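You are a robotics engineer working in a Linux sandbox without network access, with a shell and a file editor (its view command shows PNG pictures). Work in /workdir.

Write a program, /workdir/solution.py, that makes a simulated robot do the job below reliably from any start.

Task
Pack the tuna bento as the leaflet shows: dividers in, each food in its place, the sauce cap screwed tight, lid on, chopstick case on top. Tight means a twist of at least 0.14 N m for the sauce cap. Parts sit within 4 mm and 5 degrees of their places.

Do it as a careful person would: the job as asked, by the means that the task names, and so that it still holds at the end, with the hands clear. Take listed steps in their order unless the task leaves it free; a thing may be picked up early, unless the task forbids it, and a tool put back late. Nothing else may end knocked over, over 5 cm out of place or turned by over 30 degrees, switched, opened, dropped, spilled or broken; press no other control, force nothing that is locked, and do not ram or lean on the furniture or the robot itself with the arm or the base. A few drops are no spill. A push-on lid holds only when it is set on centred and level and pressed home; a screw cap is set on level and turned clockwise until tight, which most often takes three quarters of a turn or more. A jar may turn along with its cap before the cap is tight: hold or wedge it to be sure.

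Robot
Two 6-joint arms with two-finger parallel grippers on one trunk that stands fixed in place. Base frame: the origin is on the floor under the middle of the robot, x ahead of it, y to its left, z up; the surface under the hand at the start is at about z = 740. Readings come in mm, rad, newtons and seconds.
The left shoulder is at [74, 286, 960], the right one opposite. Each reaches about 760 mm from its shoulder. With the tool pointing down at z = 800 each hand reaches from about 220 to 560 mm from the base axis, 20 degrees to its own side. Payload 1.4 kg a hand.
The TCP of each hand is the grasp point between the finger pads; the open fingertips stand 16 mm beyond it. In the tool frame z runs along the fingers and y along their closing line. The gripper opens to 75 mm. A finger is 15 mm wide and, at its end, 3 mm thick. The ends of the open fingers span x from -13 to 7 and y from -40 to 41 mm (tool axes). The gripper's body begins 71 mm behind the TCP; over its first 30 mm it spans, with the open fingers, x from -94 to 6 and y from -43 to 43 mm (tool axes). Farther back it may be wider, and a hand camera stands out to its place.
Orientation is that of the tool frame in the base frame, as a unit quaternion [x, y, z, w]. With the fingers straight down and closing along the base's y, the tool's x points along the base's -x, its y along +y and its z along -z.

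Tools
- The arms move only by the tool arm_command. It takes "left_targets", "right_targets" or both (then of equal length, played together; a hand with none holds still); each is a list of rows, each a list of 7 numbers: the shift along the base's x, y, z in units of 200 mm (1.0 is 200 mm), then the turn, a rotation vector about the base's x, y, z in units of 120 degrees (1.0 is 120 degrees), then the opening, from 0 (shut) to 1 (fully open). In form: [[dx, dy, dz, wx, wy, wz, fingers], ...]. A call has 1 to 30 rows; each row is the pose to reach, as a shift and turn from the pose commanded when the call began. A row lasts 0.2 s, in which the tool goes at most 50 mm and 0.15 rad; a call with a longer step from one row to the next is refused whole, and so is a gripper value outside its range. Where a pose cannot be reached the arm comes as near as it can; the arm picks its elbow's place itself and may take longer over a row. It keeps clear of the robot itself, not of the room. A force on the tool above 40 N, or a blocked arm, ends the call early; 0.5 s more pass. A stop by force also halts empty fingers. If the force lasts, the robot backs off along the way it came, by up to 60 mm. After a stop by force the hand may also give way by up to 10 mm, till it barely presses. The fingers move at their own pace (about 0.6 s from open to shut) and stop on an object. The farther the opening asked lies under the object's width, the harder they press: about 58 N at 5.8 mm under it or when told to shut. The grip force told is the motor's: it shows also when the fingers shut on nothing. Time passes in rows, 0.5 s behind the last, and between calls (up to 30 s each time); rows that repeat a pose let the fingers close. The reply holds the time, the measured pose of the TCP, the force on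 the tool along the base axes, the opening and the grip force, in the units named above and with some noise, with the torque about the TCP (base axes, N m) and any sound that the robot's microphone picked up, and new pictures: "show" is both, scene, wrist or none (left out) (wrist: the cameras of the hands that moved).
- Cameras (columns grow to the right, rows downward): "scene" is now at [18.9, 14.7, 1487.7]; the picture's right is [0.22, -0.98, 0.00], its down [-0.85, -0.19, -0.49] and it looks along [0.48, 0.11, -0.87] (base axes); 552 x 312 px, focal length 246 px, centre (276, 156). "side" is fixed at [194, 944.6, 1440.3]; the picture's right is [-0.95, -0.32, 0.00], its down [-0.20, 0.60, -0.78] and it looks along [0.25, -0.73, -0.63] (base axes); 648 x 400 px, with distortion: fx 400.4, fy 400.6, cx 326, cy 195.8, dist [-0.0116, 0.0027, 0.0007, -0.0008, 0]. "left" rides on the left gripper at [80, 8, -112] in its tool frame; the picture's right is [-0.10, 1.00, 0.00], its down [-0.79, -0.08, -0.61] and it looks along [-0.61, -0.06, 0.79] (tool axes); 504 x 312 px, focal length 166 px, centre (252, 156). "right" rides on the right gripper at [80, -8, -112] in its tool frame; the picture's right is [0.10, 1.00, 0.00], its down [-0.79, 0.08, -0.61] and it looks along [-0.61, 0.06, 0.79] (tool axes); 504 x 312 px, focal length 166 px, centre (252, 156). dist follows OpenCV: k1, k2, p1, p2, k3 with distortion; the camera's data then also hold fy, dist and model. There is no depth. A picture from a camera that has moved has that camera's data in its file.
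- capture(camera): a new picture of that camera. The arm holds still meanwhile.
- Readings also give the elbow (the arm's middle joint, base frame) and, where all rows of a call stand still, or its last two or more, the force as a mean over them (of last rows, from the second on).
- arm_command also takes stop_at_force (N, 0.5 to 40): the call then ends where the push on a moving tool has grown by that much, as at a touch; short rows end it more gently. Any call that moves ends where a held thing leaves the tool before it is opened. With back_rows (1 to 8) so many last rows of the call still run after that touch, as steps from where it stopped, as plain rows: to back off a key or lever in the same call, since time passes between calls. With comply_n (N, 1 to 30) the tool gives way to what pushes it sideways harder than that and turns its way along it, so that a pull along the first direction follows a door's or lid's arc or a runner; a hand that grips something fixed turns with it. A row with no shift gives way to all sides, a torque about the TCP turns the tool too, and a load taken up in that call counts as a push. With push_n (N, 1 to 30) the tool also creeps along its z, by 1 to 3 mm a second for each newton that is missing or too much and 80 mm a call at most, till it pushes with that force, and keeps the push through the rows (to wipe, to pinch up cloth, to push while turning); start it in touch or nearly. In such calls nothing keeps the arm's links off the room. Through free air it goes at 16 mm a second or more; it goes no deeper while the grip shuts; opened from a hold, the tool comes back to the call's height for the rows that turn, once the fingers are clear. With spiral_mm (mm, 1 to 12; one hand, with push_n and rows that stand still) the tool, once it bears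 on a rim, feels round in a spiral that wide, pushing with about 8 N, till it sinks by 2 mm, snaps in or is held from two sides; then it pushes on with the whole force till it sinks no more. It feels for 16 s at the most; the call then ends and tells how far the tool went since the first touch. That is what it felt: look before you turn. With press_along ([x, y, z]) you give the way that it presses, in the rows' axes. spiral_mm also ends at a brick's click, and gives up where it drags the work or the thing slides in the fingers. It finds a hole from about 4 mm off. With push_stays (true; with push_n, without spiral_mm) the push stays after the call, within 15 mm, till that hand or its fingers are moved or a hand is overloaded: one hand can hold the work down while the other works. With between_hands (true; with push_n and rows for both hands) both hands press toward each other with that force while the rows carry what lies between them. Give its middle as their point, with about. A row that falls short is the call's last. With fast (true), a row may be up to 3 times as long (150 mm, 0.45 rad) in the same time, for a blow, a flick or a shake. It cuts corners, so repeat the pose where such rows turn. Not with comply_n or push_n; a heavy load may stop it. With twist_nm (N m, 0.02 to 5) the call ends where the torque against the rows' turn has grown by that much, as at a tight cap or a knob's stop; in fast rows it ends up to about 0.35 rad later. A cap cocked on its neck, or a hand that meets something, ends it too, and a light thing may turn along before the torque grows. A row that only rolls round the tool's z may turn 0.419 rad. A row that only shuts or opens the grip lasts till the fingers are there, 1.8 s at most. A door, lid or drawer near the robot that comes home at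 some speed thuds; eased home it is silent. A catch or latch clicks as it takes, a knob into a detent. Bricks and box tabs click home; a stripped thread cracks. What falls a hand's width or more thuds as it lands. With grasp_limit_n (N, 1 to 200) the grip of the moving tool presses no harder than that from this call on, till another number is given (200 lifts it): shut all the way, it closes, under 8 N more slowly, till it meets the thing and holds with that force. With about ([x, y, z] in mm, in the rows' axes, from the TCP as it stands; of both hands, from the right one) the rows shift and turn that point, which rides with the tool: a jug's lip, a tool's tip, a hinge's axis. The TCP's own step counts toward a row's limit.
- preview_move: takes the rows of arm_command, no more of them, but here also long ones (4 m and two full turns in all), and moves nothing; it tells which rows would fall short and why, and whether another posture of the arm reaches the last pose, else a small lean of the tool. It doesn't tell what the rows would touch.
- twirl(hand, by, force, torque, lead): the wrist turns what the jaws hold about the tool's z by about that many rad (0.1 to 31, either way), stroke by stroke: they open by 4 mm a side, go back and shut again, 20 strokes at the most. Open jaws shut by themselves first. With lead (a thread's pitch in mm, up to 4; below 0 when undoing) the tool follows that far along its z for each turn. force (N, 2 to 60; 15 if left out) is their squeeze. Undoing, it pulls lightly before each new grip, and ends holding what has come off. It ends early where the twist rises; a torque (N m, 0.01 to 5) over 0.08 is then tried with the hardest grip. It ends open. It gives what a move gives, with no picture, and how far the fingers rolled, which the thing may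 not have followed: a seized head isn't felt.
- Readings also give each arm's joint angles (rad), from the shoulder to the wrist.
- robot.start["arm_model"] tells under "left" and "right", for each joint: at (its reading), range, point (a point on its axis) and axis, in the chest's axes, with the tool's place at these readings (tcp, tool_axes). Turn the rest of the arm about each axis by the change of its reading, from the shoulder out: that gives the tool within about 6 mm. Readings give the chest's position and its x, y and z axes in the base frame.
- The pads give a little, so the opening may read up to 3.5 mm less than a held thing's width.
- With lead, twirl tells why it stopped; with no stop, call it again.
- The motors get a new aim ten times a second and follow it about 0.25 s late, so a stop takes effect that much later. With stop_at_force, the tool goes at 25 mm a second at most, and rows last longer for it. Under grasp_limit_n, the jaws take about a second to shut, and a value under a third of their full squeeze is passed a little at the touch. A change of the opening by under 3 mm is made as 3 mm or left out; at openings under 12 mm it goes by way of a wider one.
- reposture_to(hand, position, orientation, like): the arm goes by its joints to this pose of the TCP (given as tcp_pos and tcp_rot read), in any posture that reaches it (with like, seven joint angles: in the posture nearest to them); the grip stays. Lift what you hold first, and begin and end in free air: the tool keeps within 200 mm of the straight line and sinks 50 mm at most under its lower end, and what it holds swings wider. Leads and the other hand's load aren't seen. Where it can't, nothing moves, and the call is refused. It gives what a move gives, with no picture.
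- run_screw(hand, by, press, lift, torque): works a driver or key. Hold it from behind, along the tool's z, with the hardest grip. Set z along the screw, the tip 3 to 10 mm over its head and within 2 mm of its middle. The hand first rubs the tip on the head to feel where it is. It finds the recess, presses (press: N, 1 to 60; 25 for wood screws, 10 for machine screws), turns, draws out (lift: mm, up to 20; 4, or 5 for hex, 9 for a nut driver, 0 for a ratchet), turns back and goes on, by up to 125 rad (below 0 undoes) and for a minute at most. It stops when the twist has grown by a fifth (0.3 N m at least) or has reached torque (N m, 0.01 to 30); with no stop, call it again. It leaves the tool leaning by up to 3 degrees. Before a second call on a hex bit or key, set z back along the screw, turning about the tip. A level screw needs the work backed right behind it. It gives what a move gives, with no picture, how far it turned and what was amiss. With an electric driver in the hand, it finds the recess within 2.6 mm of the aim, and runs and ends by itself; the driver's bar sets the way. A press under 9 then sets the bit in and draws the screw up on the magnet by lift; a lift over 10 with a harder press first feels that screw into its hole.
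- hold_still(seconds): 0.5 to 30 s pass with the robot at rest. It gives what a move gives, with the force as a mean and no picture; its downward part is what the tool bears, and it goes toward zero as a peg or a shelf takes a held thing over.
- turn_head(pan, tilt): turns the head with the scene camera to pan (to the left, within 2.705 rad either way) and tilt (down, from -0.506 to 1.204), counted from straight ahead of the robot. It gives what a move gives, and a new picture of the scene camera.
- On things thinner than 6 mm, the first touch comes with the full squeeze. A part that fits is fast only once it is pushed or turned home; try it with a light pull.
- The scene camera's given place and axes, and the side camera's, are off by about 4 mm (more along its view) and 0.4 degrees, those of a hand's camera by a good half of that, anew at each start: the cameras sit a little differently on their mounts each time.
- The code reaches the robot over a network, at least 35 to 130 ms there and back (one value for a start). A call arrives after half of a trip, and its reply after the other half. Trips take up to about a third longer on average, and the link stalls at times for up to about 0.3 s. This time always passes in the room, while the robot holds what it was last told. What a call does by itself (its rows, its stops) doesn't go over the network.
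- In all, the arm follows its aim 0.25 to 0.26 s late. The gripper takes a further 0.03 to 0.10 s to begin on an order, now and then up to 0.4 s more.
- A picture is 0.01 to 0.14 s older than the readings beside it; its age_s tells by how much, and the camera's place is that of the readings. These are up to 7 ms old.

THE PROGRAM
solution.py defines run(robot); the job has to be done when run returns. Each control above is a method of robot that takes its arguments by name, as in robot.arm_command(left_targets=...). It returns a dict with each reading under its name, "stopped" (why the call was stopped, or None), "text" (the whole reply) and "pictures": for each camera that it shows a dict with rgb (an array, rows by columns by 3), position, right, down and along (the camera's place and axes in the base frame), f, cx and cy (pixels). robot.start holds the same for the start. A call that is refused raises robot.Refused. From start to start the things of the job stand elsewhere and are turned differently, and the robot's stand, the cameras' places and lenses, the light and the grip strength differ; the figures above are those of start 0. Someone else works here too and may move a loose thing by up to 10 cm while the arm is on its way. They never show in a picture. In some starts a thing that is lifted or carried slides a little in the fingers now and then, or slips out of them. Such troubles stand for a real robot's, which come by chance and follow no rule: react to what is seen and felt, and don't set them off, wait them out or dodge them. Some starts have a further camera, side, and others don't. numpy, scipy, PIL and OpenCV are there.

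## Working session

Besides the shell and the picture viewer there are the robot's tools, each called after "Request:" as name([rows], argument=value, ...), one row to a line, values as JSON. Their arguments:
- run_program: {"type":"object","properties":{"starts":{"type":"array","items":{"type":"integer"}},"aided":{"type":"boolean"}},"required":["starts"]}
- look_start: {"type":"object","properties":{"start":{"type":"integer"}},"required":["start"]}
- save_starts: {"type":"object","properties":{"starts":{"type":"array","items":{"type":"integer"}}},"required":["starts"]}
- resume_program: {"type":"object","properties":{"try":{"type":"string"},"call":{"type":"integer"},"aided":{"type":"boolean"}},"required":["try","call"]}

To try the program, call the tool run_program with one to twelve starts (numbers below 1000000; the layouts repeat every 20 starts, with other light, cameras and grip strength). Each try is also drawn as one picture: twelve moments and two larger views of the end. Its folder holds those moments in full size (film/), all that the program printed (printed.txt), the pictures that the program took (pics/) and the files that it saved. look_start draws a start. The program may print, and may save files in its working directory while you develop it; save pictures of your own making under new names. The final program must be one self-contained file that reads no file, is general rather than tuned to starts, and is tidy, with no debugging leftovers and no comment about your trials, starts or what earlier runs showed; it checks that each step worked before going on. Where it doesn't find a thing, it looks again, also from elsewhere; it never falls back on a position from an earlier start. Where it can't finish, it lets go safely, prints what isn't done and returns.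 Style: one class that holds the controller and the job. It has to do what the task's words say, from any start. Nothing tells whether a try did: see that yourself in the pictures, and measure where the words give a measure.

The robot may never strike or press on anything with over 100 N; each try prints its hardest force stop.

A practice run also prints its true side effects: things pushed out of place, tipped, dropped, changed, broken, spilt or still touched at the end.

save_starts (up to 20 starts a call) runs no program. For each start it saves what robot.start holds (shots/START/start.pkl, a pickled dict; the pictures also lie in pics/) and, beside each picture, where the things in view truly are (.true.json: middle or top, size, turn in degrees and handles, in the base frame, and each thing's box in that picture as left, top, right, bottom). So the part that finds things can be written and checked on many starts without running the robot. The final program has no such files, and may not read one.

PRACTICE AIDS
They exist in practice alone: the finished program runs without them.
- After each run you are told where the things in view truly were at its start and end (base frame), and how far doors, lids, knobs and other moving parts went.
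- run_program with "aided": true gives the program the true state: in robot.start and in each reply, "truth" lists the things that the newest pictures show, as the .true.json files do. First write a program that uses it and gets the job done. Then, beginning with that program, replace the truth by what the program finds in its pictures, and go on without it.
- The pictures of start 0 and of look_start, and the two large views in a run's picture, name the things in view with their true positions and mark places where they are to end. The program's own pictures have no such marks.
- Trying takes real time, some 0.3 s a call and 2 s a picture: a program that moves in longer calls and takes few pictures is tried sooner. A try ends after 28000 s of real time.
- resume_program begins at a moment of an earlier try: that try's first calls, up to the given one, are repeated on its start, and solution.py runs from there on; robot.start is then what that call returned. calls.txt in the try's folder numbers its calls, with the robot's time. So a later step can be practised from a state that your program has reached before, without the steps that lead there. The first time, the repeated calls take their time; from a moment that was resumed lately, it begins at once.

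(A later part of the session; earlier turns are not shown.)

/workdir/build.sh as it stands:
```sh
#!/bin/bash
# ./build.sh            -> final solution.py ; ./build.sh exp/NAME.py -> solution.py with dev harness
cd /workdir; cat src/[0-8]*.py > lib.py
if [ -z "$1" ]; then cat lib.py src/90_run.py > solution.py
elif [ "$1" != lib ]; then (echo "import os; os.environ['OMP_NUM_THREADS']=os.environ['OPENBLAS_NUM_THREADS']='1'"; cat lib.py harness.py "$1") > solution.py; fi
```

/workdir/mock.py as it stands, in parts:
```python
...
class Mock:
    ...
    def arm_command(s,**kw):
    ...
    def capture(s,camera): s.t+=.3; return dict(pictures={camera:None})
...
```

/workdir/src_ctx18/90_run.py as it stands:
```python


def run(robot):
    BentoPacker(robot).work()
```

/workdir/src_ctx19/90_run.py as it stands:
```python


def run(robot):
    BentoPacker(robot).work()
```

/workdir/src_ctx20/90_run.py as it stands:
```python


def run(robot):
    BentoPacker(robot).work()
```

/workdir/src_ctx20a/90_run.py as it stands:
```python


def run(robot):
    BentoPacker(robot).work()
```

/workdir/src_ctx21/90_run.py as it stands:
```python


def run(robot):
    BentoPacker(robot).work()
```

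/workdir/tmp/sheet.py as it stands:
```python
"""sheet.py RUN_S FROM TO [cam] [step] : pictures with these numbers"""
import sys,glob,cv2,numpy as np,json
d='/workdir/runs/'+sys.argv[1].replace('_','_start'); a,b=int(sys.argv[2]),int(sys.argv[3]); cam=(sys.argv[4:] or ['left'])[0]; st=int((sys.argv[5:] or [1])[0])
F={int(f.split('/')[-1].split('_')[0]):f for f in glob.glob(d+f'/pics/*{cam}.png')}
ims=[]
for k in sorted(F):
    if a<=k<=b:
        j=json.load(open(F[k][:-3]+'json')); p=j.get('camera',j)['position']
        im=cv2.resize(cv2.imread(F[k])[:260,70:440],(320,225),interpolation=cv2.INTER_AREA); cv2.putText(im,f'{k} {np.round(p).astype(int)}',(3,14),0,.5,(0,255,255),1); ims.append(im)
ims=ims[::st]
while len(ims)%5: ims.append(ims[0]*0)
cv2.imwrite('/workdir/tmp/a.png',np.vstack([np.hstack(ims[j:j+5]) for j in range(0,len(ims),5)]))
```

Request:
resume_program(try="073_start779", call=1121)

```text
start 779: the program ran to its end; ended at 1871 s after 20 calls; force stops 0; side effects: bento pot is still touched; bento cap is still touched; picture: runs/077_start779/film.png
truly, at the start (base frame, mm): bento box middle [530.0, 31.0, 777.0], turned -103.0 degrees; long divider middle [393.0, 20.0, 767.0], turned -90.0 degrees; bento lid middle [517.0, 400.0, 761.0], turned -47.0 degrees; short divider middle [355.0, 20.0, 767.0], turned -90.0 degrees; short divider middle [317.0, 20.0, 767.0], turned -90.0 degrees; rice ball middle [627.0, -202.0, 763.0], turned 118.0 degrees; omelette slice middle [534.0, -299.0, 761.0], turned -84.0 degrees; cucumber roll middle [327.0, -154.0, 762.0], turned -73.0 degrees; rice ball middle [512.0, -448.0, 755.0], turned -71.0 degrees; omelette slice middle [560.0, -365.0, 761.0], turned -90.0 degrees;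 cucumber roll middle [446.0, -152.0, 762.0], turned 128.0 degrees; seared tuna slice middle [480.0, -205.0, 758.0], turned -90.0 degrees; seared tuna slice middle [444.0, -260.0, 758.0], turned 95.0 degrees; seared tuna slice middle [450.0, -347.0, 758.0], turned 157.0 degrees; bean cup middle [400.0, -305.0, 763.0], turned -90.0 degrees; ginger cup middle [400.0, -370.0, 763.0], turned -90.0 degrees
truly, at the end (base frame, mm): bento box middle [495.0, 319.0, 777.0], turned -90.0 degrees; long divider middle [495.0, 318.0, 777.0], turned -90.0 degrees; bento lid middle [411.0, 576.0, 751.0], turned 0.0 degrees; short divider middle [496.0, 358.0, 777.0], turned 0.0 degrees; short divider middle [495.0, 278.0, 777.0], turned 0.0 degrees; rice ball middle [536.0, 418.0, 774.0], turned 88.0 degrees; omelette slice middle [538.0, 253.0, 771.0], turned -90.0 degrees; cucumber roll middle [453.0, 416.0, 772.0], turned 3.0 degrees; rice ball middle [535.0, 381.0, 774.0], turned -89.0 degrees; omelette slice middle [537.0, 221.0, 771.0], turned 90.0 degrees; cucumber roll middle [453.0, 380.0, 772.0], turned 143.0 degrees; seared tuna slice middle [537.0, 341.0, 768.0], turned -91.0 degrees; seared tuna slice middle [537.0, 292.0, 768.0], turned 90.0 degrees; seared tuna slice middle [537.0, 316.0, 768.0], turned 90.0 degrees; bean cup middle [452.0, 338.0, 773.0], turned -15.0 degrees; ginger cup middle [451.0, 300.0, 773.0], turned -75.0 degrees
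0 w35.0: 23/1 37/12 54/20 60/27(R-7/22) 66/27(R-6/22) 60/26(R-9/24) 49/11(R-10/7) 44/12(R-9/6) 45/15(R-11/9) 44/7(R-14/3) 44/12(R-14/6) 44/7(R-15/5) 43/8(R-17/5) 43/6(R-16/4) 42/8(R-16/3) 45/13(R-15/1) 41/5(R-15/2)
```

```bash
cd /workdir && cp solution.py tmp/probe3.py && ./build.sh; cat runs/077_start779/printed.txt | head -8
```

```text
0 w35.0: 23/1 37/12 54/20 60/27(R-7/22) 66/27(R-6/22) 60/26(R-9/24) 49/11(R-10/7) 44/12(R-9/6) 45/15(R-11/9) 44/7(R-14/3) 44/12(R-14/6) 44/7(R-15/5) 43/8(R-17/5) 43/6(R-16/4) 42/8(R-16/3) 45/13(R-15/1) 41/5(R-15/2)
```

View /workdir/runs/077_start779/film.png

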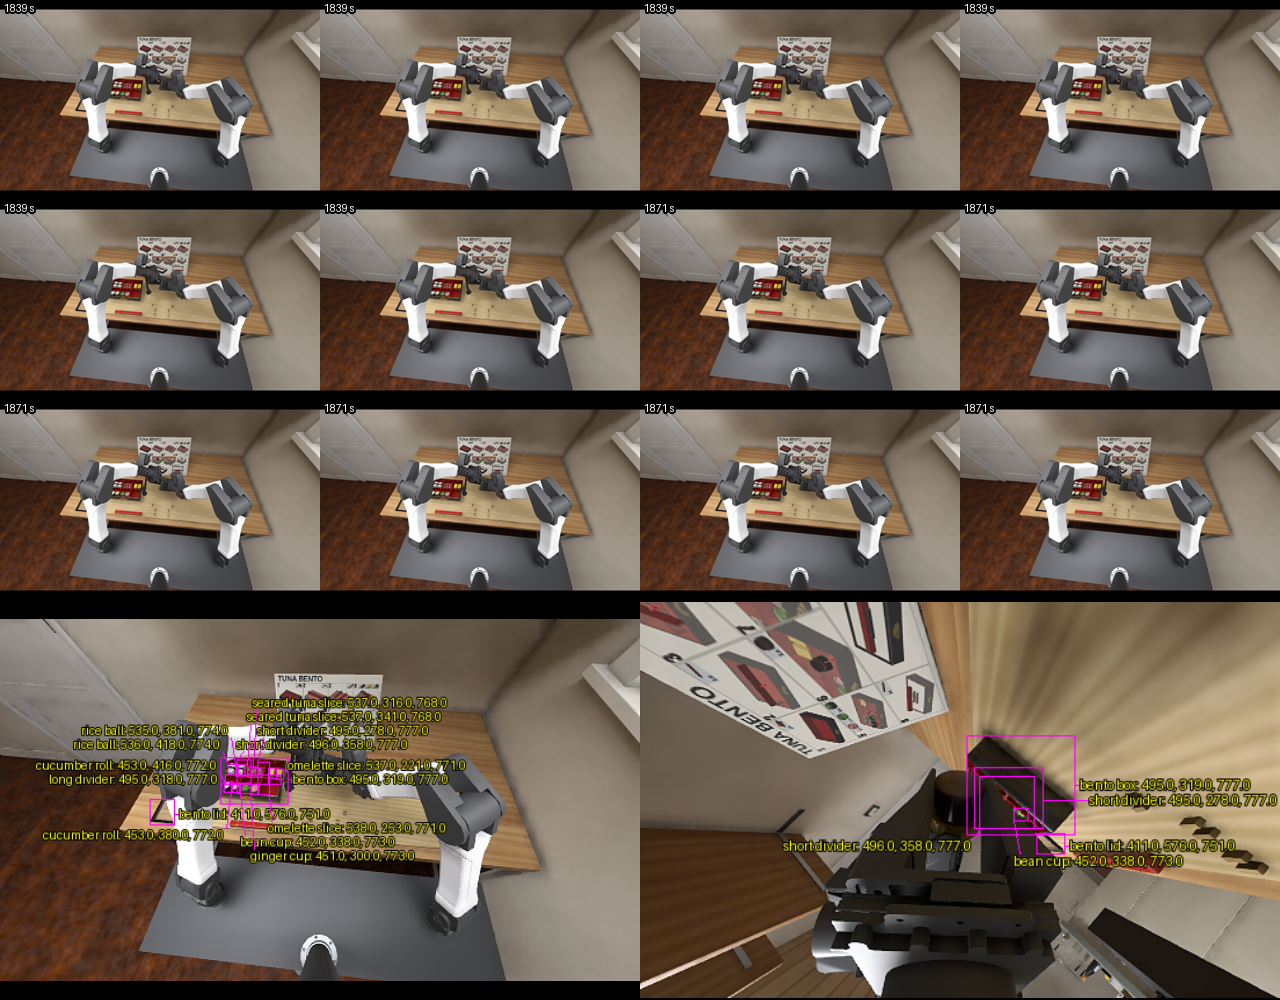

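```bash
cd /workdir && grep -n -i -E "pot|cap" src/00_head.py src/10_shapes.py src/18_grips.py src/30_plan.py src/35_hands.py | cut -c1-200; grep -n "def fingers" -A22 src/35_hands.py src/20_class.py src/25_track.py | cut -d- -f3- | cut -c1-160
```

```text
src/10_shapes.py:153:    'pot': shape([disc((0, -14.5, 'mirror'), (17.8, -14.5, 'mirror'), (17.8, 5, 'mirror'), (15.8, 14.5, 'mirror'),
src/10_shapes.py:156:    'closed pot': shape([disc((0, -16.8, 'mirror'), (17.8, -16.8, 'mirror'), (17.8, 7.2, 'yellow'),
src/10_shapes.py:159:    'cap': shape([block(19.4, 19.4, 19.4, 4.8, 'yellow')], (19.4, 19.4, 4.8), 0),
src/18_grips.py:18:    'closed pot': [(0, 0, 12, heading, 38.8, 3.5, 0) for heading in range(0, 360, 15)],
src/18_grips.py:20:SQUEEZE = {'box': 58, 'divided box': 58, 'long divider': 58, 'short divider': 58, 'lid': 30, 'case': 25, 'pot': 15,
src/18_grips.py:21:           'cap': 45, 'closed pot': 30}
src/18_grips.py:24:CAPPED = ('cap', 'closed pot')
src/18_grips.py:31:          'roll': [(-99, -43, 0), (-63, -43, 0)], 'pot': [(81, -43, 0)], 'lid': [(0, 0, 0)], 'case': [(0, 0, 0)]}
src/18_grips.py:32:# The left arm's joint angles at which it shows the pot to the right hand, and the twist that it gives the cap.
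src/35_hands.py:16:    # ------------------------------------------------------------ choosing grips and spots
src/35_hands.py:98:        """The goals that put the thing in its place in the box.  The cap also has to be turned there."""
src/35_hands.py:100:        free, rate = (0.11, 35) if thing.kind in CAPPED else (0.3 if thing.shape.period else 0.15, 8)
src/35_hands.py:103:            cramped = thing is self.cap and max(14 - (self.awkwardness('left', poses @ grip.held) < 1).sum(), 0)
src/35_hands.py:111:        spots = carry(self.board, np.c_[tuple(grid(np.arange(-138, 139, 12), np.arange(-410, 411, 12), [5]))])
src/35_hands.py:112:        room = distances(spots + [0, 0, 6], self.solids([thing], floor=False))
src/35_hands.py:113:        costs = (norm(spots[:, :2] - [60, 300], axis=1) - 400).clip(0) / 60 + (48 - room).clip(0) / 8
src/35_hands.py:114:        costs += (55 - distances(spots, [(self.where(self.box), self.box.shape.half + 20, 0)])).clip(0) / 10
src/35_hands.py:115:        costs += (self.beyond_board(spots) + 60).clip(0) / 30
src/35_hands.py:118:            costs += (norm(spots[:, :2] - [60, -300], axis=1) - 440).clip(0) / 80
src/35_hands.py:121:            chosen.append(np.r_[spots[costs.argmin()], costs.min()])
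src/35_hands.py:122:            costs[norm(spots - chosen[-1][:3], axis=1) < 35] = np.inf
src/35_hands.py:213:        return thing.holder == hand and thing.shape.small and thing.kind not in CAPPED
src/35_hands.py:232:            loose = thing.holder not in SIDE and (not thing.seated or thing is self.pot)
src/35_hands.py:264:    def fingers(self, hand, opening, rows=3, **options):
        arm = self.arms[hand]
        if arm.command is None:
            self.regain_command(hand)
        self.play(hand, [arm.command] * rows, opening, **options)
        return arm.width

    def nip(self, hand, grip):
        """Closes on a tender food and returns its width, or 0.  A bare touch is tried again.

        Under a force limit the fingers close in steps of 3 mm, the last of which may pass the limit.  So they
        begin at an opening that was set without the limit, and from which the steps end just under the food's width.
        """
        arm, opening = self.arms[hand], grip.width - 1.2
        for _ in range(10):
            for rows in (1, 2):
                self.fingers(hand, opening, rows, grasp_limit_n=1)
                if arm.squeeze > (1.2 if arm.width < opening + 0.75 else 2.3):
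                    return arm.width
            opening = min(opening, arm.width - 1.2)
            self.fingers(hand, min(opening + 9.2, grip.opening))
        return 0
```

```bash
cd /workdir && cat > solution.py <<'E'
import numpy as np
from scipy.spatial.transform import Rotation as R
def run(robot):
    s = robot.start
    z = R.from_quat(s['left_tcp_rot']).as_matrix()[:, 2]
    def odd(r): return {a: b for a, b in r.items() if 'sound' in a or 'hear' in a or (a == 'stopped' and b)} or ''
    def roll(a, n): return robot.arm_command(left_targets=[[0, 0, 0, *(z * b / np.radians(120)), 0] for b in np.r_[np.linspace(0, a, n + 1)[1:], a, a]])
    def right(w, **k): return robot.arm_command(right_targets=[[0] * 6 + [w / 75]] * 3, **k)
    def pics(): robot.capture(camera='right'); robot.capture(camera='left')
    def rel(r): return R.from_quat(r['right_tcp_rot']).inv().apply(np.subtract(r['left_tcp_pos'], r['right_tcp_pos'])).round(1)
    def regrip(a, f=30): right(50); roll(-a, 8); return right(0, grasp_limit_n=f)
    pics(); s = regrip(0.1)
    for stroke in range(9):
        r0 = R.from_quat(s['right_tcp_rot']); l0 = R.from_quat(s['left_tcp_rot']); line = '%d w%.1f F%.0f %s:' % (stroke, s['right_width'], s['right_grip_force'], rel(s)); cmd = 0
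        if stroke in (0, 3): pics()
        while cmd < 0.49:
            r = roll(0.05, 2); cmd += 0.05
            got = (R.from_quat(r['left_tcp_rot']) * l0.inv()).as_rotvec() @ z; T = -z @ r['left_torque']
            line += ' %.0f/%.0f/%.0f/%.1f' % (1e3 * (cmd - got), 100 * T, 100 * z @ r['right_torque'], r['right_width']) + str(odd(r))
        print(line, rel(r), r['left_width'])
        if stroke in (0, 3): pics()
        s = regrip(cmd)
E
```

```text
(no output)
```

Request:
resume_program(try="073_start779", call=1121)

```text
start 779: the program ran to its end; ended at 2024 s after 130 calls; force stops 0; side effects: bento pot is still touched; bento cap is still touched; picture: runs/078_start779/film.png
truly, at the start (base frame, mm): bento box middle [530.0, 31.0, 777.0], turned -103.0 degrees; long divider middle [393.0, 20.0, 767.0], turned -90.0 degrees; bento lid middle [517.0, 400.0, 761.0], turned -47.0 degrees; short divider middle [355.0, 20.0, 767.0], turned -90.0 degrees; short divider middle [317.0, 20.0, 767.0], turned -90.0 degrees; rice ball middle [627.0, -202.0, 763.0], turned 118.0 degrees; omelette slice middle [534.0, -299.0, 761.0], turned -84.0 degrees; cucumber roll middle [327.0, -154.0, 762.0], turned -73.0 degrees; rice ball middle [512.0, -448.0, 755.0], turned -71.0 degrees; omelette slice middle [560.0, -365.0, 761.0], turned -90.0 degrees; cucumber roll middle [446.0, -152.0, 762.0], turned 128.0 degrees; seared tuna slice middle [480.0, -205.0, 758.0], turned -90.0 degrees; seared tuna slice middle [444.0, -260.0, 758.0], turned 95.0 degrees; seared tuna slice middle [450.0, -347.0, 758.0], turned 157.0 degrees; bean cup middle [400.0, -305.0, 763.0], turned -90.0 degrees; ginger cup middle [400.0, -370.0, 763.0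], turned -90.0 degrees
truly, at the end (base frame, mm): bento box middle [495.0, 319.0, 777.0], turned -90.0 degrees; long divider middle [495.0, 318.0, 777.0], turned -90.0 degrees; bento lid middle [411.0, 576.0, 751.0], turned 0.0 degrees; short divider middle [496.0, 358.0, 777.0], turned 0.0 degrees; short divider middle [495.0, 278.0, 777.0], turned 0.0 degrees; rice ball middle [536.0, 418.0, 774.0], turned 88.0 degrees; omelette slice middle [538.0, 253.0, 771.0], turned -90.0 degrees; cucumber roll middle [453.0, 416.0, 772.0], turned 3.0 degrees; rice ball middle [535.0, 381.0, 774.0], turned -89.0 degrees; omelette slice middle [537.0, 221.0, 771.0], turned 90.0 degrees; cucumber roll middle [453.0, 380.0, 772.0], turned 143.0 degrees; seared tuna slice middle [537.0, 341.0, 768.0], turned -91.0 degrees; seared tuna slice middle [537.0, 292.0, 768.0], turned 90.0 degrees; seared tuna slice middle [537.0, 316.0, 768.0], turned 90.0 degrees; bean cup middle [452.0, 338.0, 773.0], turned -15.0 degrees; ginger cup middle [451.0, 300.0, 773.0], turned -75.0 degrees
0 w35.2 F28 [-32.2   2.2   6.2]: 22/-1/-1/34.3 34/14/11/33.7 45/23/23/33.7 58/23/22/33.7 62/30/28/33.8 43/10/11/33.5 37/12/6/33.3 39/11/4/33.3 40/8/5/33.3 44/12/3/33.3 [-31.5   3.6   6.3] 37.7
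1 w34.5 F26 [-34.8   1.9   5.1]: 19/1/-4/33.8 34/13/8/33.2 53/19/20/33.0 56/24/25/33.0 46/11/16/32.8 40/12/12/32.8 40/7/2/32.8 42/8/4/32.8 45/7/2/32.8 45/10/4/32.8 [-34.    3.3   4.9] 37.7
2 w32.8 F28 [-36.    1.8   5.8]: 42/11/6/32.8 45/11/11/32.8 45/12/9/33.0 46/7/7/33.0 45/11/2/33.0 46/9/6/32.8 42/3/2/32.8 46/4/3/32.8 44/9/6/32.8 46/7/4/32.8 [-35.4   3.5   5.7] 37.7
3 w32.5 F27 [-37.    1.7   5.4]: 37/9/15/32.5 42/14/14/32.5 45/15/11/32.5 52/15/11/32.5 52/10/7/32.5 48/4/2/32.5 42/3/2/32.5 49/8/4/32.5 49/11/4/32.5 50/6/3/32.5 [-36.4   2.8   5.3] 37.7
4 w32.6 F28 [-38.1   0.9   4.3]: 33/14/12/32.6 41/15/14/32.6 43/7/11/32.6 47/13/11/32.6 46/13/9/32.6 44/11/6/32.6 46/11/3/32.6 47/10/2/32.6 45/4/3/32.6 45/7/-0/32.6 [-37.8   2.7   4.9] 37.7
5 w33.0 F27 [-38.5   1.2   3.3]: 33/14/12/33.0 36/12/17/33.0 44/15/8/33.0 40/9/8/33.0 44/9/5/33.0 42/3/4/33.0 42/9/8/33.0 44/5/-0/33.0 44/3/3/33.0 47/4/4/33.0 [-37.6   3.    3.8] 37.7
6 w33.0 F27 [-39.3   1.    2.8]: 39/14/19/33.0 46/19/17/33.0 47/20/22/33.0 56/25/19/33.0 55/20/18/33.0 56/21/14/33.0 62/27/21/33.0 70/29/20/33.0 66/29/14/33.0 69/31/22/33.0 [-38.    2.1   2.7] 37.7
7 w32.6 F28 [-39.3   1.    3.3]: 42/17/18/32.6 62/38/40/32.6 94/61/47/32.6 115/82/67/32.6 110/78/67/32.6 113/76/68/32.6 124/85/72/32.6 129/82/67/32.6 115/70/65/32.6 101/64/52/32.6 [-38.2   0.3   0.8] 37.6
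8 w32.5 F28 [-39.6  -1.    4.6]: 46/18/21/32.5 90/53/44/32.5 109/77/63/32.5 92/52/44/32.3 104/69/52/32.1 120/77/63/32.3 133/84/72/32.5 118/77/72/32.5 96/54/46/32.5 101/59/56/32.5 [-38.9   0.1   0.5] 37.6
```

```bash
cd /workdir && cp solution.py tmp/probe4.py && ./build.sh; cat runs/078_start779/printed.txt | head -9; ls runs/078_start779/pics | grep png | tail -12 | tr '\n' ' '
```

```text
0 w35.2 F28 [-32.2   2.2   6.2]: 22/-1/-1/34.3 34/14/11/33.7 45/23/23/33.7 58/23/22/33.7 62/30/28/33.8 43/10/11/33.5 37/12/6/33.3 39/11/4/33.3 40/8/5/33.3 44/12/3/33.3 [-31.5   3.6   6.3] 37.7
1 w34.5 F26 [-34.8   1.9   5.1]: 19/1/-4/33.8 34/13/8/33.2 53/19/20/33.0 56/24/25/33.0 46/11/16/32.8 40/12/12/32.8 40/7/2/32.8 42/8/4/32.8 45/7/2/32.8 45/10/4/32.8 [-34.    3.3   4.9] 37.7
2 w32.8 F28 [-36.    1.8   5.8]: 42/11/6/32.8 45/11/11/32.8 45/12/9/33.0 46/7/7/33.0 45/11/2/33.0 46/9/6/32.8 42/3/2/32.8 46/4/3/32.8 44/9/6/32.8 46/7/4/32.8 [-35.4   3.5   5.7] 37.7
3 w32.5 F27 [-37.    1.7   5.4]: 37/9/15/32.5 42/14/14/32.5 45/15/11/32.5 52/15/11/32.5 52/10/7/32.5 48/4/2/32.5 42/3/2/32.5 49/8/4/32.5 49/11/4/32.5 50/6/3/32.5 [-36.4   2.8   5.3] 37.7
4 w32.6 F28 [-38.1   0.9   4.3]: 33/14/12/32.6 41/15/14/32.6 43/7/11/32.6 47/13/11/32.6 46/13/9/32.6 44/11/6/32.6 46/11/3/32.6 47/10/2/32.6 45/4/3/32.6 45/7/-0/32.6 [-37.8   2.7   4.9] 37.7
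5 w33.0 F27 [-38.5   1.2   3.3]: 33/14/12/33.0 36/12/17/33.0 44/15/8/33.0 40/9/8/33.0 44/9/5/33.0 42/3/4/33.0 42/9/8/33.0 44/5/-0/33.0 44/3/3/33.0 47/4/4/33.0 [-37.6   3.    3.8] 37.7
6 w33.0 F27 [-39.3   1.    2.8]: 39/14/19/33.0 46/19/17/33.0 47/20/22/33.0 56/25/19/33.0 55/20/18/33.0 56/21/14/33.0 62/27/21/33.0 70/29/20/33.0 66/29/14/33.0 69/31/22/33.0 [-38.    2.1   2.7] 37.7
7 w32.6 F28 [-39.3   1.    3.3]: 42/17/18/32.6 62/38/40/32.6 94/61/47/32.6 115/82/67/32.6 110/78/67/32.6 113/76/68/32.6 124/85/72/32.6 129/82/67/32.6 115/70/65/32.6 101/64/52/32.6 [-38.2   0.3   0.8] 37.6
8 w32.5 F28 [-39.6  -1.    4.6]: 46/18/21/32.5 90/53/44/32.5 109/77/63/32.5 92/52/44/32.3 104/69/52/32.1 120/77/63/32.3 133/84/72/32.5 118/77/72/32.5 96/54/46/32.5 101/59/56/32.5 [-38.9   0.1   0.5] 37.6
1186_right.png 1187_left.png 1191_right.png 1192_left.png 1203_right.png 1204_left.png 1234_right.png 1235_left.png 1246_right.png 1247_left.png 
```

```bash
cd /workdir && python - <<'E'
import cv2,numpy as np
d='runs/078_start779/pics/'
def g(n,box):
    im=cv2.imread(d+n); x0,y0,x1,y1=box; im=(255*(im[y0:y1,x0:x1]/255.)**0.55).astype(np.uint8); im=cv2.resize(im,(400,400),interpolation=cv2.INTER_CUBIC); cv2.putText(im,n,(3,14),0,.5,(0,255,255),1); return im
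a=[g(f'{k}_right.png',(195,110,315,230)) for k in (1191,1203,1234,1246)]
b=[g(f'{k}_left.png',(180,110,320,250)) for k in (1192,1204,1235,1247)]
cv2.imwrite('tmp/a.png',np.vstack([np.hstack(a),np.hstack(b)]))
E
for d in runs/070_start* runs/065_start*; do echo -n "${d##*start}: "; sed -n '/===== pot/,/===== check/p' $d/log.txt | grep -E "PICK (pot|closed pot|cap) |grasp miss|HOLD POT" | sed -E 's/.*PICK ([a-z ]*) (left|right).*/\1/; s/.*grasp miss.*width ([0-9.]*) force ([0-9.]*)/\1@\2/; s/.*HOLD POT /h/' | head -12 | tr '\n' ' '; echo; done; sed -n 1,35p src/18_grips.py; sed -n 150,160p src/10_shapes.py
```

```text
720: pot 34.2@10.3 cap 37.8@39.4 cap 38.1@40.2 h34.7 h36.4 h35.0 h35.3 h37.2 h35.0 
727: pot 35.9@11.0 cap 37.7@43.0 h35.1 h34.8 h35.1 h35.5 h35.5 h35.9 
728: pot 35.1@11.2 pot 35.1@11.3 cap 37.5@42.1 cap 37.5@41.6 h35.1 h35.4 h36.2 h34.8 
731: pot 35.5@9.7 pot 35.5@10.5 cap 38.1@43.8 h34.8 h34.8 h34.8 h34.8 h34.8 h35.1 
732: pot 35.4@12.6 cap 38.1@43.5 cap 38.1@43.1 h34.8 h34.8 h35.1 h35.7 h35.7 h35.7 
734: pot 34.9@11.9 cap 37.8@49.8 cap 37.6@49.8 h34.9 h35.5 
736: 
738: pot 34.6@12.8 pot 35.1@9.4 cap 37.9@49.8 h34.0 h33.8 h33.6 h34.4 h34.0 h35.2 
739: pot 34.9@11.8 pot 35.6@9.7 cap 37.4@49.5 cap 37.8@49.4 h33.1 h33.5 h34.2 h33.8 
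743: pot 35.3@9.2 cap 38.1@41.6 cap 38.1@42.7 h35.0 h34.7 h34.7 h35.0 h35.3 h34.4 
746: pot 35.3@12.1 cap 38.0@39.2 h34.6 h35.0 h35.0 h35.0 h35.3 h35.0 h35.3 h35.0 
747: pot 34.5@13.4 cap 38.0@41.6 h35.1 h35.1 h35.4 h35.4 h35.4 h35.1 h35.4 h35.7 
652: pot 33.0@12.9 cap 37.8@45.1 cap 37.6@44.1 h35.3 h35.1 h35.1 
653: pot 35.0@9.7 cap 37.7@41.3 h34.9 h34.9 h35.0 h35.0 h35.9 
654: pot 35.5@9.9 cap 37.8@50.0 cap 37.8@50.0 h34.8 h35.7 h35.7 h35.7 h35.3 h35.3 
655: pot 35.5@10.2 cap 37.7@44.2 h34.8 closed pot 37.7@25.8 closed pot 37.7@27.4 closed pot 37.7@27.4 
656: pot 35.6@10.6 pot 35.8@11.6 cap 37.6@41.4 cap 38.0@42.0 h35.0 h35.2 h35.2 
657: pot 34.9@9.9 pot 35.3@12.5 cap 37.6@42.8 h34.7 h34.9 h35.5 h37.1 h34.7 h34.9 
658: pot 34.7@13.0 pot 35.2@13.0 cap 37.7@50.1 h33.8 h34.3 h34.5 
659: pot 35.0@12.9 pot 35.6@12.8 cap 37.5@50.0 cap 37.8@50.2 h35.0 h35.3 h35.0 h35.0 
660: pot 34.0@14.5 cap 38.0@39.2 cap 38.0@39.5 h34.6 h35.3 h35.6 
666: pot 35.7@9.9 cap 37.8@40.1 h35.0 h35.3 h35.3 
668: pot 34.9@13.6 pot 35.5@9.0 cap 38.1@42.6 cap 38.1@42.5 h35.2 h36.8 h35.2 h35.8 
671: pot pot 35.4@11.0 pot 35.0@14.6 cap 37.7@41.7 pot 35.0@12.3 cap 38.0@41.9 h34.6 
# ---------------------------------------------------------------- grips and places

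HOVER = 55.0
FINE = np.array([1.0, 1.0, 1.5, 0.02, 0.02, 0.02])
PITCHES = np.array([-45, -35, -25, -16, -8, 0, 8, 16, 25, 33, 40, 45, 48]) * DEG
# Where things are taken if not across their middle: x, y, z, the hand's heading, width, depth of the tips, cost.
HANDLES = {
    'box': [(0, y, 20, heading, 4.6, 16, 0) for y in (-85.8, 85.8) for heading in (0, 180)]
    + [(x, y, 20, heading, 4.6, 16, 0.8) for x in (-121.5, 121.5) for y in (-25, 25) for heading in (90, 270)],
    'divided box': [(0, y, 20, heading, 4.6, 16, 0) for y in (-85.8, 85.8) for heading in (0, 180)],
    'long divider': [(34, 0, 13, 180, 5, 16, 0), (-34, 0, 13, 0, 5, 16, 0)],
    'short divider': [(x, 0, 13, heading, 5, 16, 0.5 * ((x > 0) == (heading == 0)))
                      for x in (-24, 24) for heading in (0, 180)],
    'lid': [(0, 0, 5, heading, 33, 3.5, 0) for heading in (0, 180)]
    + [(0, y, 5, heading, 3.6, 3.5, 3) for y in (-14.7, 14.7) for heading in (0, 180)],
    'case': [(side * x, 0, 0, heading, 22, 4, cost) for side, heading in ((1, 0), (-1, 180))
             for x, cost in ((0, 0), (60, 0.5), (85, 1.4), (-60, 1.7), (-85, 2.4))],
    'closed pot': [(0, 0, 12, heading, 38.8, 3.5, 0) for heading in range(0, 360, 15)],
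}
SQUEEZE = {'box': 58, 'divided box': 58, 'long divider': 58, 'short divider': 58, 'lid': 30, 'case': 25, 'pot': 15,
           'cap': 45, 'closed pot': 30}
SOFT_SQUEEZE = 3.5
TENDER = ('tuna', 'omelette')
CAPPED = ('cap', 'closed pot')
# Things that look the same on their side, and the width below which they lie so between the pads.
NARROW = {'rice ball': 29.85, 'omelette': 24.0}
# The leaflet's places: x to the right and y to the back for someone who faces the gold fan, and the turn.
PLACES = {'long divider': [(0, 0, 0)], 'short divider': [(-40.2, 0, 90), (40.2, 0, 90)],
          'tuna': [(-24.5, 43, 0), (24.5, 43, 0), (0, 43, 0)], 'omelette': [(64, 43, 0), (98, 43, 0)],
          'rice ball': [(-99, 43, 0), (-63, 43, 0)], 'ginger cup': [(18.75, -43, 0)], 'bean cup': [(-18.75, -43, 0)],
          'roll': [(-99, -43, 0), (-63, -43, 0)], 'pot': [(81, -43, 0)], 'lid': [(0, 0, 0)], 'case': [(0, 0, 0)]}
# The left arm's joint angles at which it shows the pot to the right hand, and the twist that it gives the cap.
SHOWING, TIGHT = np.array([-0.35, 0.52, 1.7, 0.15, -0.55, 0]), 0.2


                        (0, 12, 'green'))], (16, 16, 12), 0),
    'bean cup': cup('green'),
    'ginger cup': cup('pink'),
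    'pot': shape([disc((0, -14.5, 'mirror'), (17.8, -14.5, 'mirror'), (17.8, 5, 'mirror'), (15.8, 14.5, 'mirror'),
                       posts=slice(2)),
                  disc((15.8, 8, 'mirror'), (15.8, 14.5, 'sauce'), (0, 14.5, 'sauce'))], (18, 18, 14.5), 0),
    'closed pot': shape([disc((0, -16.8, 'mirror'), (17.8, -16.8, 'mirror'), (17.8, 7.2, 'yellow'),
                              (19.4, 7.2, 'yellow'), (19.4, 16.8, 'yellow'), (0, 16.8, 'yellow'), traced=[1, 3, 4])],
                        (19.4, 19.4, 16.8), 0),
    'cap': shape([block(19.4, 19.4, 19.4, 4.8, 'yellow')], (19.4, 19.4, 4.8), 0),
    'case': shape([block(100, 11, 2, 9, 'lacquer', bevel=1.5)], (100, 11, 9), np.pi, sharp=True),
```

View /workdir/tmp/a.png

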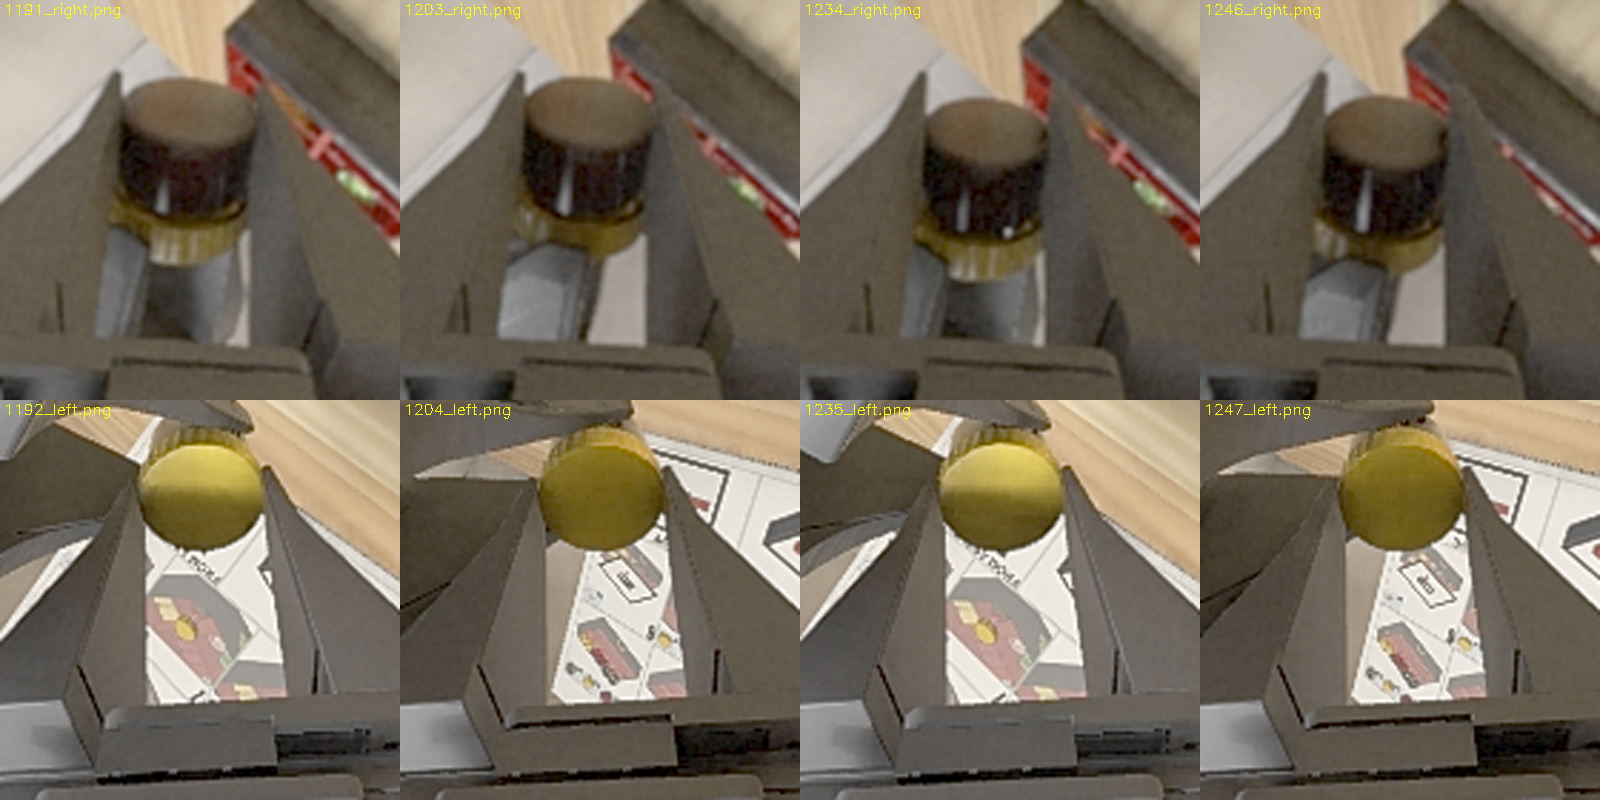

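```bash
cd /workdir; awk '$1>1133 {printf "%s:%s:%s ", $1,$2,substr($4,1,3)}' runs/073_start779/calls.txt | head -c 1900 | fold -w 220; echo; ls runs/073_start779/pics | grep png | awk -F_ '$1>=990' | sort -n | tr '\n' ' ' | sed 's/.png//g'; python tmp/sheet.py 073_779 995 1090 left
```

```text
1134:1887.6:arm 1135:1888.4:rep 1136:1890.2:arm 1137:1892.7:arm 1138:1897.4:arm 1139:1898.2:rep 1140:1904.2:arm 1141:1904.3:cap 1142:1905.9:arm 1143:1906.0:cap 1144:1908.1:arm 1145:1908.1:cap 1146:1909.4:arm 1147:1910.5:
arm 1148:1911.9:arm 1149:1912.0:cap 1150:1913.2:arm 1151:1913.3:cap 1152:1914.7:arm 1153:1916.9:arm 1154:1922.7:arm 1155:1922.8:cap 1156:1925.3:arm 1157:1925.4:cap 1158:1927.5:arm 1159:1927.5:cap 1160:1929.3:arm 1161:192
9.3:cap 1162:1931.5:arm 1163:1931.5:cap 1164:1933.5:arm 1165:1933.5:cap 1166:1936.2:arm 1167:1936.3:cap 1168:1938.2:arm 1169:1938.2:cap 1170:1941.0:arm 1171:1941.0:cap 1172:1943.0:arm 1173:1943.0:cap 1174:1945.1:arm 1175
:1945.2:cap 1176:1947.1:arm 1177:1947.2:cap 1178:1949.7:arm 1179:1949.8:cap 1180:1952.3:arm 1181:1952.3:cap 1182:1959.4:arm 1183:1960.8:arm 1184:1960.9:cap 1185:1962.7:arm 1186:1962.8:cap 1187:1964.4:arm 1188:1964.5:cap 
1189:1966.3:arm 1190:1968.5:arm 1191:1970.3:arm 1192:1970.4:cap 1193:1972.0:arm 1194:1972.1:cap 1195:1972.2:cap 1196:1973.4:arm 1197:1974.6:arm 1198:1975.4:arm 1199:1975.4:cap 1200:1975.5:cap 1201:1977.5:arm 1202:1977.6:
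cap 1203:1978.4:arm 1204:1979.8:arm 1205:1979.8:cap 1206:1981.2:arm 1207:1983.4:arm 1208:1986.1:arm 1209:1986.2:cap 1210:1988.3:arm 1211:1988.4:cap 1212:1990.5:arm 1213:1990.6:cap 1214:1997.0:arm 1215:1997.0:cap 1216:199
8.9:arm 1217:1998.9:cap 1218:2000.6:arm 1219:2000.6:cap 1220:2001.8:arm 1221:2002.7:arm 1222:2002.7:cap 1223:2004.5:arm 1224:2006.7:arm 1225:2006.8:cap 1226:2013.6:arm 1227:2016.1:arm 1228:2016.2:cap 1229:2018.5:arm 1230
:2018.5:cap 1231:2020.0:arm 1232:2020.1:cap 1233:2021.3:arm 1234:2022.5:arm 1235:2023.3:arm 1236:2023.3:cap 1237:2025.2:arm 1238:2026.3:arm 1239:2027.5:arm 1240:2028.7:arm 1241:2029.8:arm 1242:2031.0:arm 1243:2032.2:arm 
1244:2033.0:arm 1245:2034.9:arm 1246:2036.7:arm 1247:2038.9:arm 1248:2040.5:arm 1249:2046.0:arm 1250:2046.9:rep 1251:2048.7:arm 1252:2050.7:
994_right 997_left 999_left 1001_left 1003_left 1007_left 1009_left 1011_left 1013_left 1015_left 1019_left 1022_left 1024_left 1027_right 1029_right 1031_right 1035_right 1041_right 1045_left 1047_left 1049_left 1051_left 1056_left 1058_left 1060_left 1062_left 1067_left 1074_left 1078_left 1081_right 1083_right 1085_right 1090_right 1093_right 1095_right 1101_right 1105_left 1107_left 1110_left 1112_left 1120_left 1123_left 1127_left 1130_left 1133_left 1143_left 1152_left 1156_right 1158_right 1161_right 1163_right 1206_left 1208_left 1210_left 1214_left 1216_left 1220_left 1222_left 1224_left 1226_left 1228_left 1230_left 1232_left 1234_left 1236_left 1238_left 1240_left 1242_left 1244_left 1246_left 1249_left 1251_left 1253_left 1257_left 1259_left 1260_left 1265_left 1266_left 1268_left 1271_left 1275_left 1277_left 1279_left 1281_left 1283_left 1285_left 1288_left 1291_left 1294_left 1296_left 1298_left 1302_left 1319_left 1322_left 1324_left 1326_left 1329_left 1331_left 1333_left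 1336_left 1341_left 1349_left 
```

```bash
cd /workdir && python - <<'E'
import cv2,numpy as np
d='runs/073_start779/pics/'
def g(n,box):
    im=cv2.imread(d+n+'.png'); x0,y0,x1,y1=box; im=(255*(im[y0:y1,x0:x1]/255.)**0.6).astype(np.uint8); im=cv2.resize(im,(320,320),interpolation=cv2.INTER_CUBIC); cv2.putText(im,n,(3,14),0,.5,(0,255,255),1); return im
N='1133_left 1143_left 1152_left 1156_right 1163_right 1206_left 1208_left 1210_left 1214_left 1216_left 1220_left 1222_left 1226_left 1230_left 1236_left'.split()
ims=[g(n,(160,70,340,250)) for n in N]
cv2.imwrite('tmp/a.png',np.vstack([np.hstack(ims[j:j+5]) for j in range(0,15,5)]))
E
grep -n "def release" -A32 src/35_hands.py src/40_job.py | cut -d- -f3- | cut -c1-150; grep -n "def press_lid\|def press\|push_n" src/*.py | cut -c1-170
```

```text
src/35_hands.py:394:    def release(self, hand, goal, holder, sideways):
        """Lets go of the load, which is taken to come to rest level at about the goal, and draws back."""
        thing, arm = self.held(hand), self.arms[hand]
        cost, opening = self.crowding(self.tool(hand)[None] @ shift(z=-2), arm.width, thing)
        goal, size = self.frame(holder) @ goal, thing.shape.half.max()
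        level, height = levelled(thing.shape, goal)
        pose = shift(*self.where(thing)[:2, 3], carry(goal, corner_points(thing.shape))[:, 2].min() + height)
        pose = pose @ turn(2, yaw_of(self.where(thing) @ inv(goal))) @ shift(*-level[:3, 3]) @ level
        spread = self.spread(thing, pose, sideways, 0.5, min(0.6 / size, 0.01), sideways / size)
        self.assume(thing, pose, spread, holder)
        if holder == 'box':
            self.loosen(self.box, 0.5, 0, 0, 0.004)
        self.fingers(hand, opening[0] if np.isfinite(cost[0]) else arm.width + 7)
        self.withdraw(hand)

    def set_down(self, hand, goal):
        """Sets the load down on the board or the table."""
        thing = self.held(hand)
        self.reach(hand, self.over(hand, goal, None, HOVER + 25 * (thing is self.box)))
        self.take_bearings(self.look_at_load(hand))
        if thing is self.box:
            goal = shift(*0.7 * (goal - self.where(thing))[:2, 3]) @ goal
        self.approach(hand, self.over(hand, goal, None, 8))
        if thing is not self.box:
            self.settle(hand, self.over(hand, goal, None, 8), FINE * [3, 3, 1.3, 3, 3, 3])
        self.approach(hand, self.over(hand, goal, None, -3 * (thing is self.box)), 25)
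        self.leave(hand, goal)

    def leave(self, hand, goal):
        """Lets go of the load on the board or the table, and sees that it stays there."""
        thing = self.held(hand)
        self.release(hand, goal, None, 4)
        if not thing.shape.small:
src/20_class.py:102:            if reply['stopped'] or 'push_n' in options or any('out of reach' in key for key in reply):
src/40_job.py:150:    def press_on(self, lid, goal):
src/40_job.py:165:        self.play('left', [self.arms['left'].command] * 25, push_n=28, press_along=[0, 0, -1])
```

View /workdir/tmp/a.png

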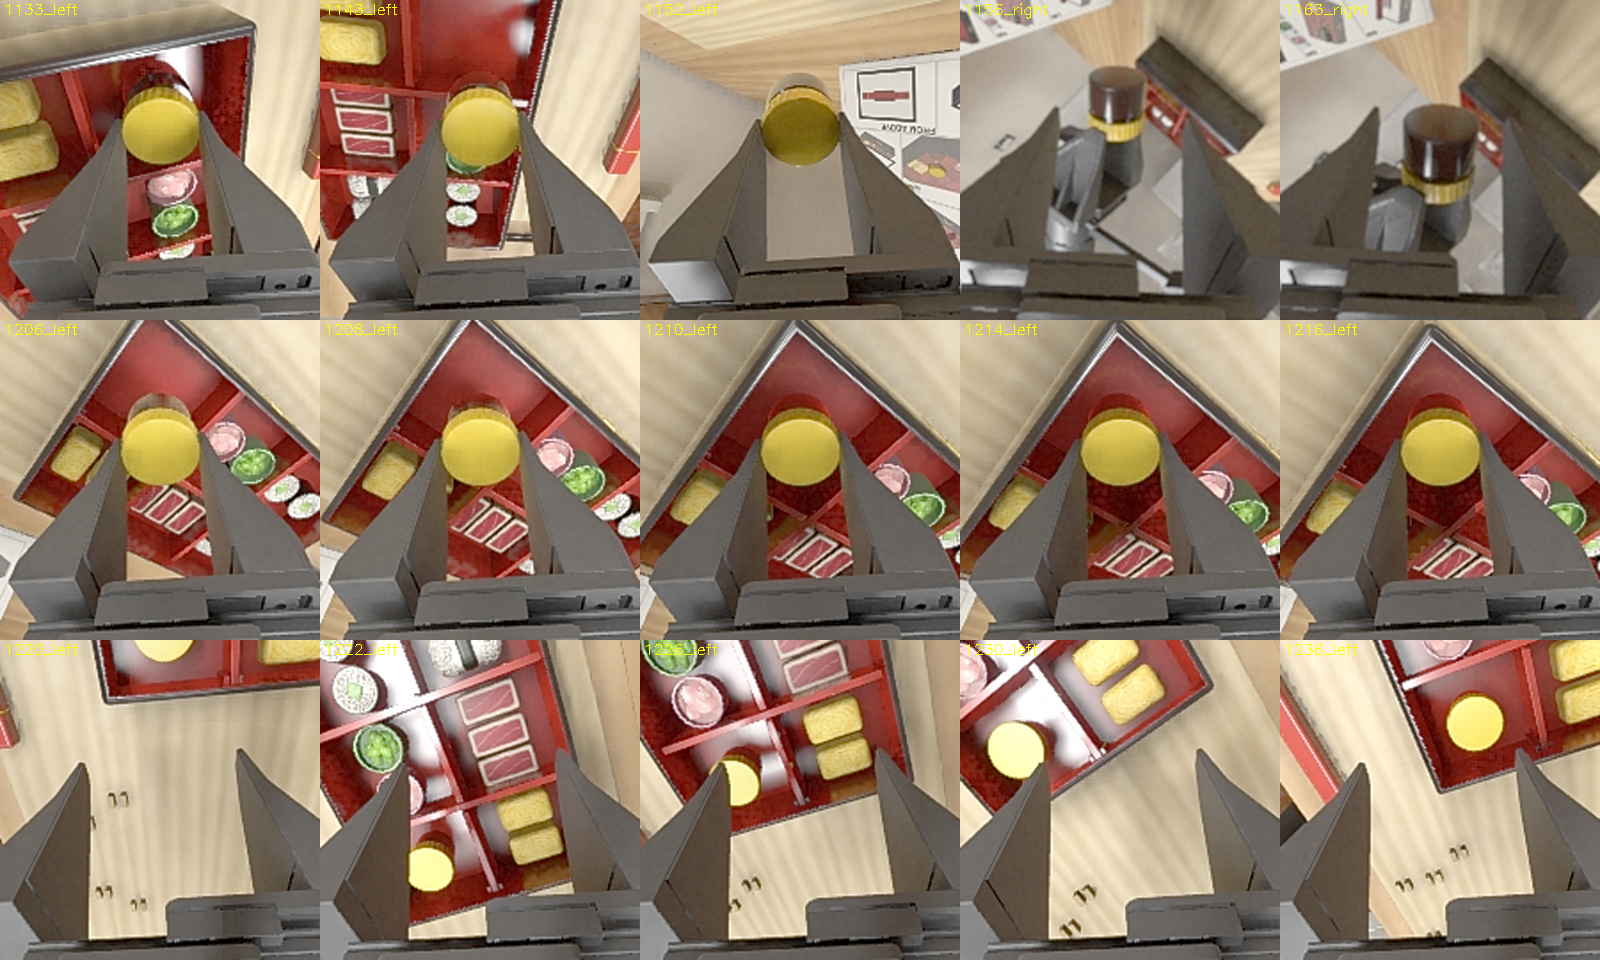

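```bash
cd /workdir && cat > solution.py <<'E'
import numpy as np
def run(robot):
    def odd(r): return {a: b for a, b in r.items() if 'sound' in a or 'hear' in a or (a == 'stopped' and b)} or ''
    def right(w, **k):
        r = robot.arm_command(right_targets=[[0] * 6 + [w / 75]] * 3, **k); print(k, r['right_width'], r['right_grip_force'], odd(r))
    for f in (35, 40, 50, 200): right(0, grasp_limit_n=f)
    right(50); right(0)
E
```

```text
(no output)
```

Request:
resume_program(try="073_start779", call=1121)

```text
start 779: the program ran to its end; ended at 1849 s after 6 calls; force stops 0; side effects: bento pot broken; bento pot is still touched; bento cap is still touched; picture: runs/079_start779/film.png
truly, at the start (base frame, mm): bento box middle [530.0, 31.0, 777.0], turned -103.0 degrees; long divider middle [393.0, 20.0, 767.0], turned -90.0 degrees; bento lid middle [517.0, 400.0, 761.0], turned -47.0 degrees; short divider middle [355.0, 20.0, 767.0], turned -90.0 degrees; short divider middle [317.0, 20.0, 767.0], turned -90.0 degrees; rice ball middle [627.0, -202.0, 763.0], turned 118.0 degrees; omelette slice middle [534.0, -299.0, 761.0], turned -84.0 degrees; cucumber roll middle [327.0, -154.0, 762.0], turned -73.0 degrees; rice ball middle [512.0, -448.0, 755.0], turned -71.0 degrees; omelette slice middle [560.0, -365.0, 761.0], turned -90.0 degrees; cucumber roll middle [446.0, -152.0, 762.0], turned 128.0 degrees; seared tuna slice middle [480.0, -205.0, 758.0], turned -90.0 degrees; seared tuna slice middle [444.0, -260.0, 758.0], turned 95.0 degrees; seared tuna slice middle [450.0, -347.0, 758.0], turned 157.0 degrees; bean cup middle [400.0, -305.0, 763.0], turned -90.0 degrees; ginger cup middle [400.0, -370.0,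 763.0], turned -90.0 degrees
truly, at the end (base frame, mm): bento box middle [495.0, 319.0, 777.0], turned -90.0 degrees; long divider middle [495.0, 318.0, 777.0], turned -90.0 degrees; bento lid middle [411.0, 576.0, 751.0], turned 0.0 degrees; short divider middle [496.0, 358.0, 777.0], turned 0.0 degrees; short divider middle [495.0, 278.0, 777.0], turned 0.0 degrees; rice ball middle [536.0, 418.0, 774.0], turned 88.0 degrees; omelette slice middle [538.0, 253.0, 771.0], turned -90.0 degrees; cucumber roll middle [453.0, 416.0, 772.0], turned 3.0 degrees; rice ball middle [535.0, 381.0, 774.0], turned -89.0 degrees; omelette slice middle [537.0, 221.0, 771.0], turned 90.0 degrees; cucumber roll middle [453.0, 380.0, 772.0], turned 143.0 degrees; seared tuna slice middle [537.0, 341.0, 768.0], turned -91.0 degrees; seared tuna slice middle [537.0, 292.0, 768.0], turned 90.0 degrees; seared tuna slice middle [537.0, 316.0, 768.0], turned 90.0 degrees; bean cup middle [452.0, 338.0, 773.0], turned -15.0 degrees; ginger cup middle [451.0, 300.0, 773.0], turned -75.0 degrees
{'grasp_limit_n': 35} 33.3 27.9 
{'grasp_limit_n': 40} 32.8 37.2 
{'grasp_limit_n': 50} 31.5 43.7 {'heard': 'crack'}
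{'grasp_limit_n': 200} 31.5 42.5 
{} 50.3 0.0 
{} 30.6 47.7
```

```bash
cd /workdir && ./build.sh; sed -n 148,172p src/40_job.py
```

```text
            self.box.kind, self.box.shape = 'divided box', SHAPES['divided box']

    def press_on(self, lid, goal):
        """The lid hides the rim and fits closely: one corner is hooked in first and draws the box into line."""
        corner, hinge = np.array([118.6, 83.1, -5]), unit(np.array([-118.6, 83.1, 0]))

        def hooked(tilt, along, up):
            pose = goal @ shift(*corner + [along, along, 0]) @ twist(np.r_[0, 0, 0, tilt * hinge]) @ shift(*-corner)
            return self.over('left', pose, 'box', up)

        self.reach('left', self.over('left', goal @ shift(-80 * np.sign(lid.pose[0, 0])), 'box', 62))
        self.look_at_load('left', [self.box])
        self.come_over(lid, goal, 55, FINE * 2)
        self.approach('left', hooked(0.07, -3, 14))
        self.settle('left', hooked(0.07, -3, 14), FINE * [0.8, 0.8, 1, 0.5, 0.4, 0.4])
        for step in ((0.07, -3, -1), (0.07, 4, -1), (0, 4, -2), (0, 0, -6)):
            self.approach('left', hooked(*step), 15)
        self.play('left', [self.arms['left'].command] * 25, push_n=28, press_along=[0, 0, -1])
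        self.regain_command('left')
        if (inv(self.where(self.box) @ goal) @ self.where(lid))[2, 3] > 2.5:
            raise RuntimeError('the lid does not go home')
        self.release('left', goal, 'box', 1)
        for thing in self.things:
            if thing.holder == 'box':
                thing.pose, thing.holder, thing.ignored = None, None, True
```

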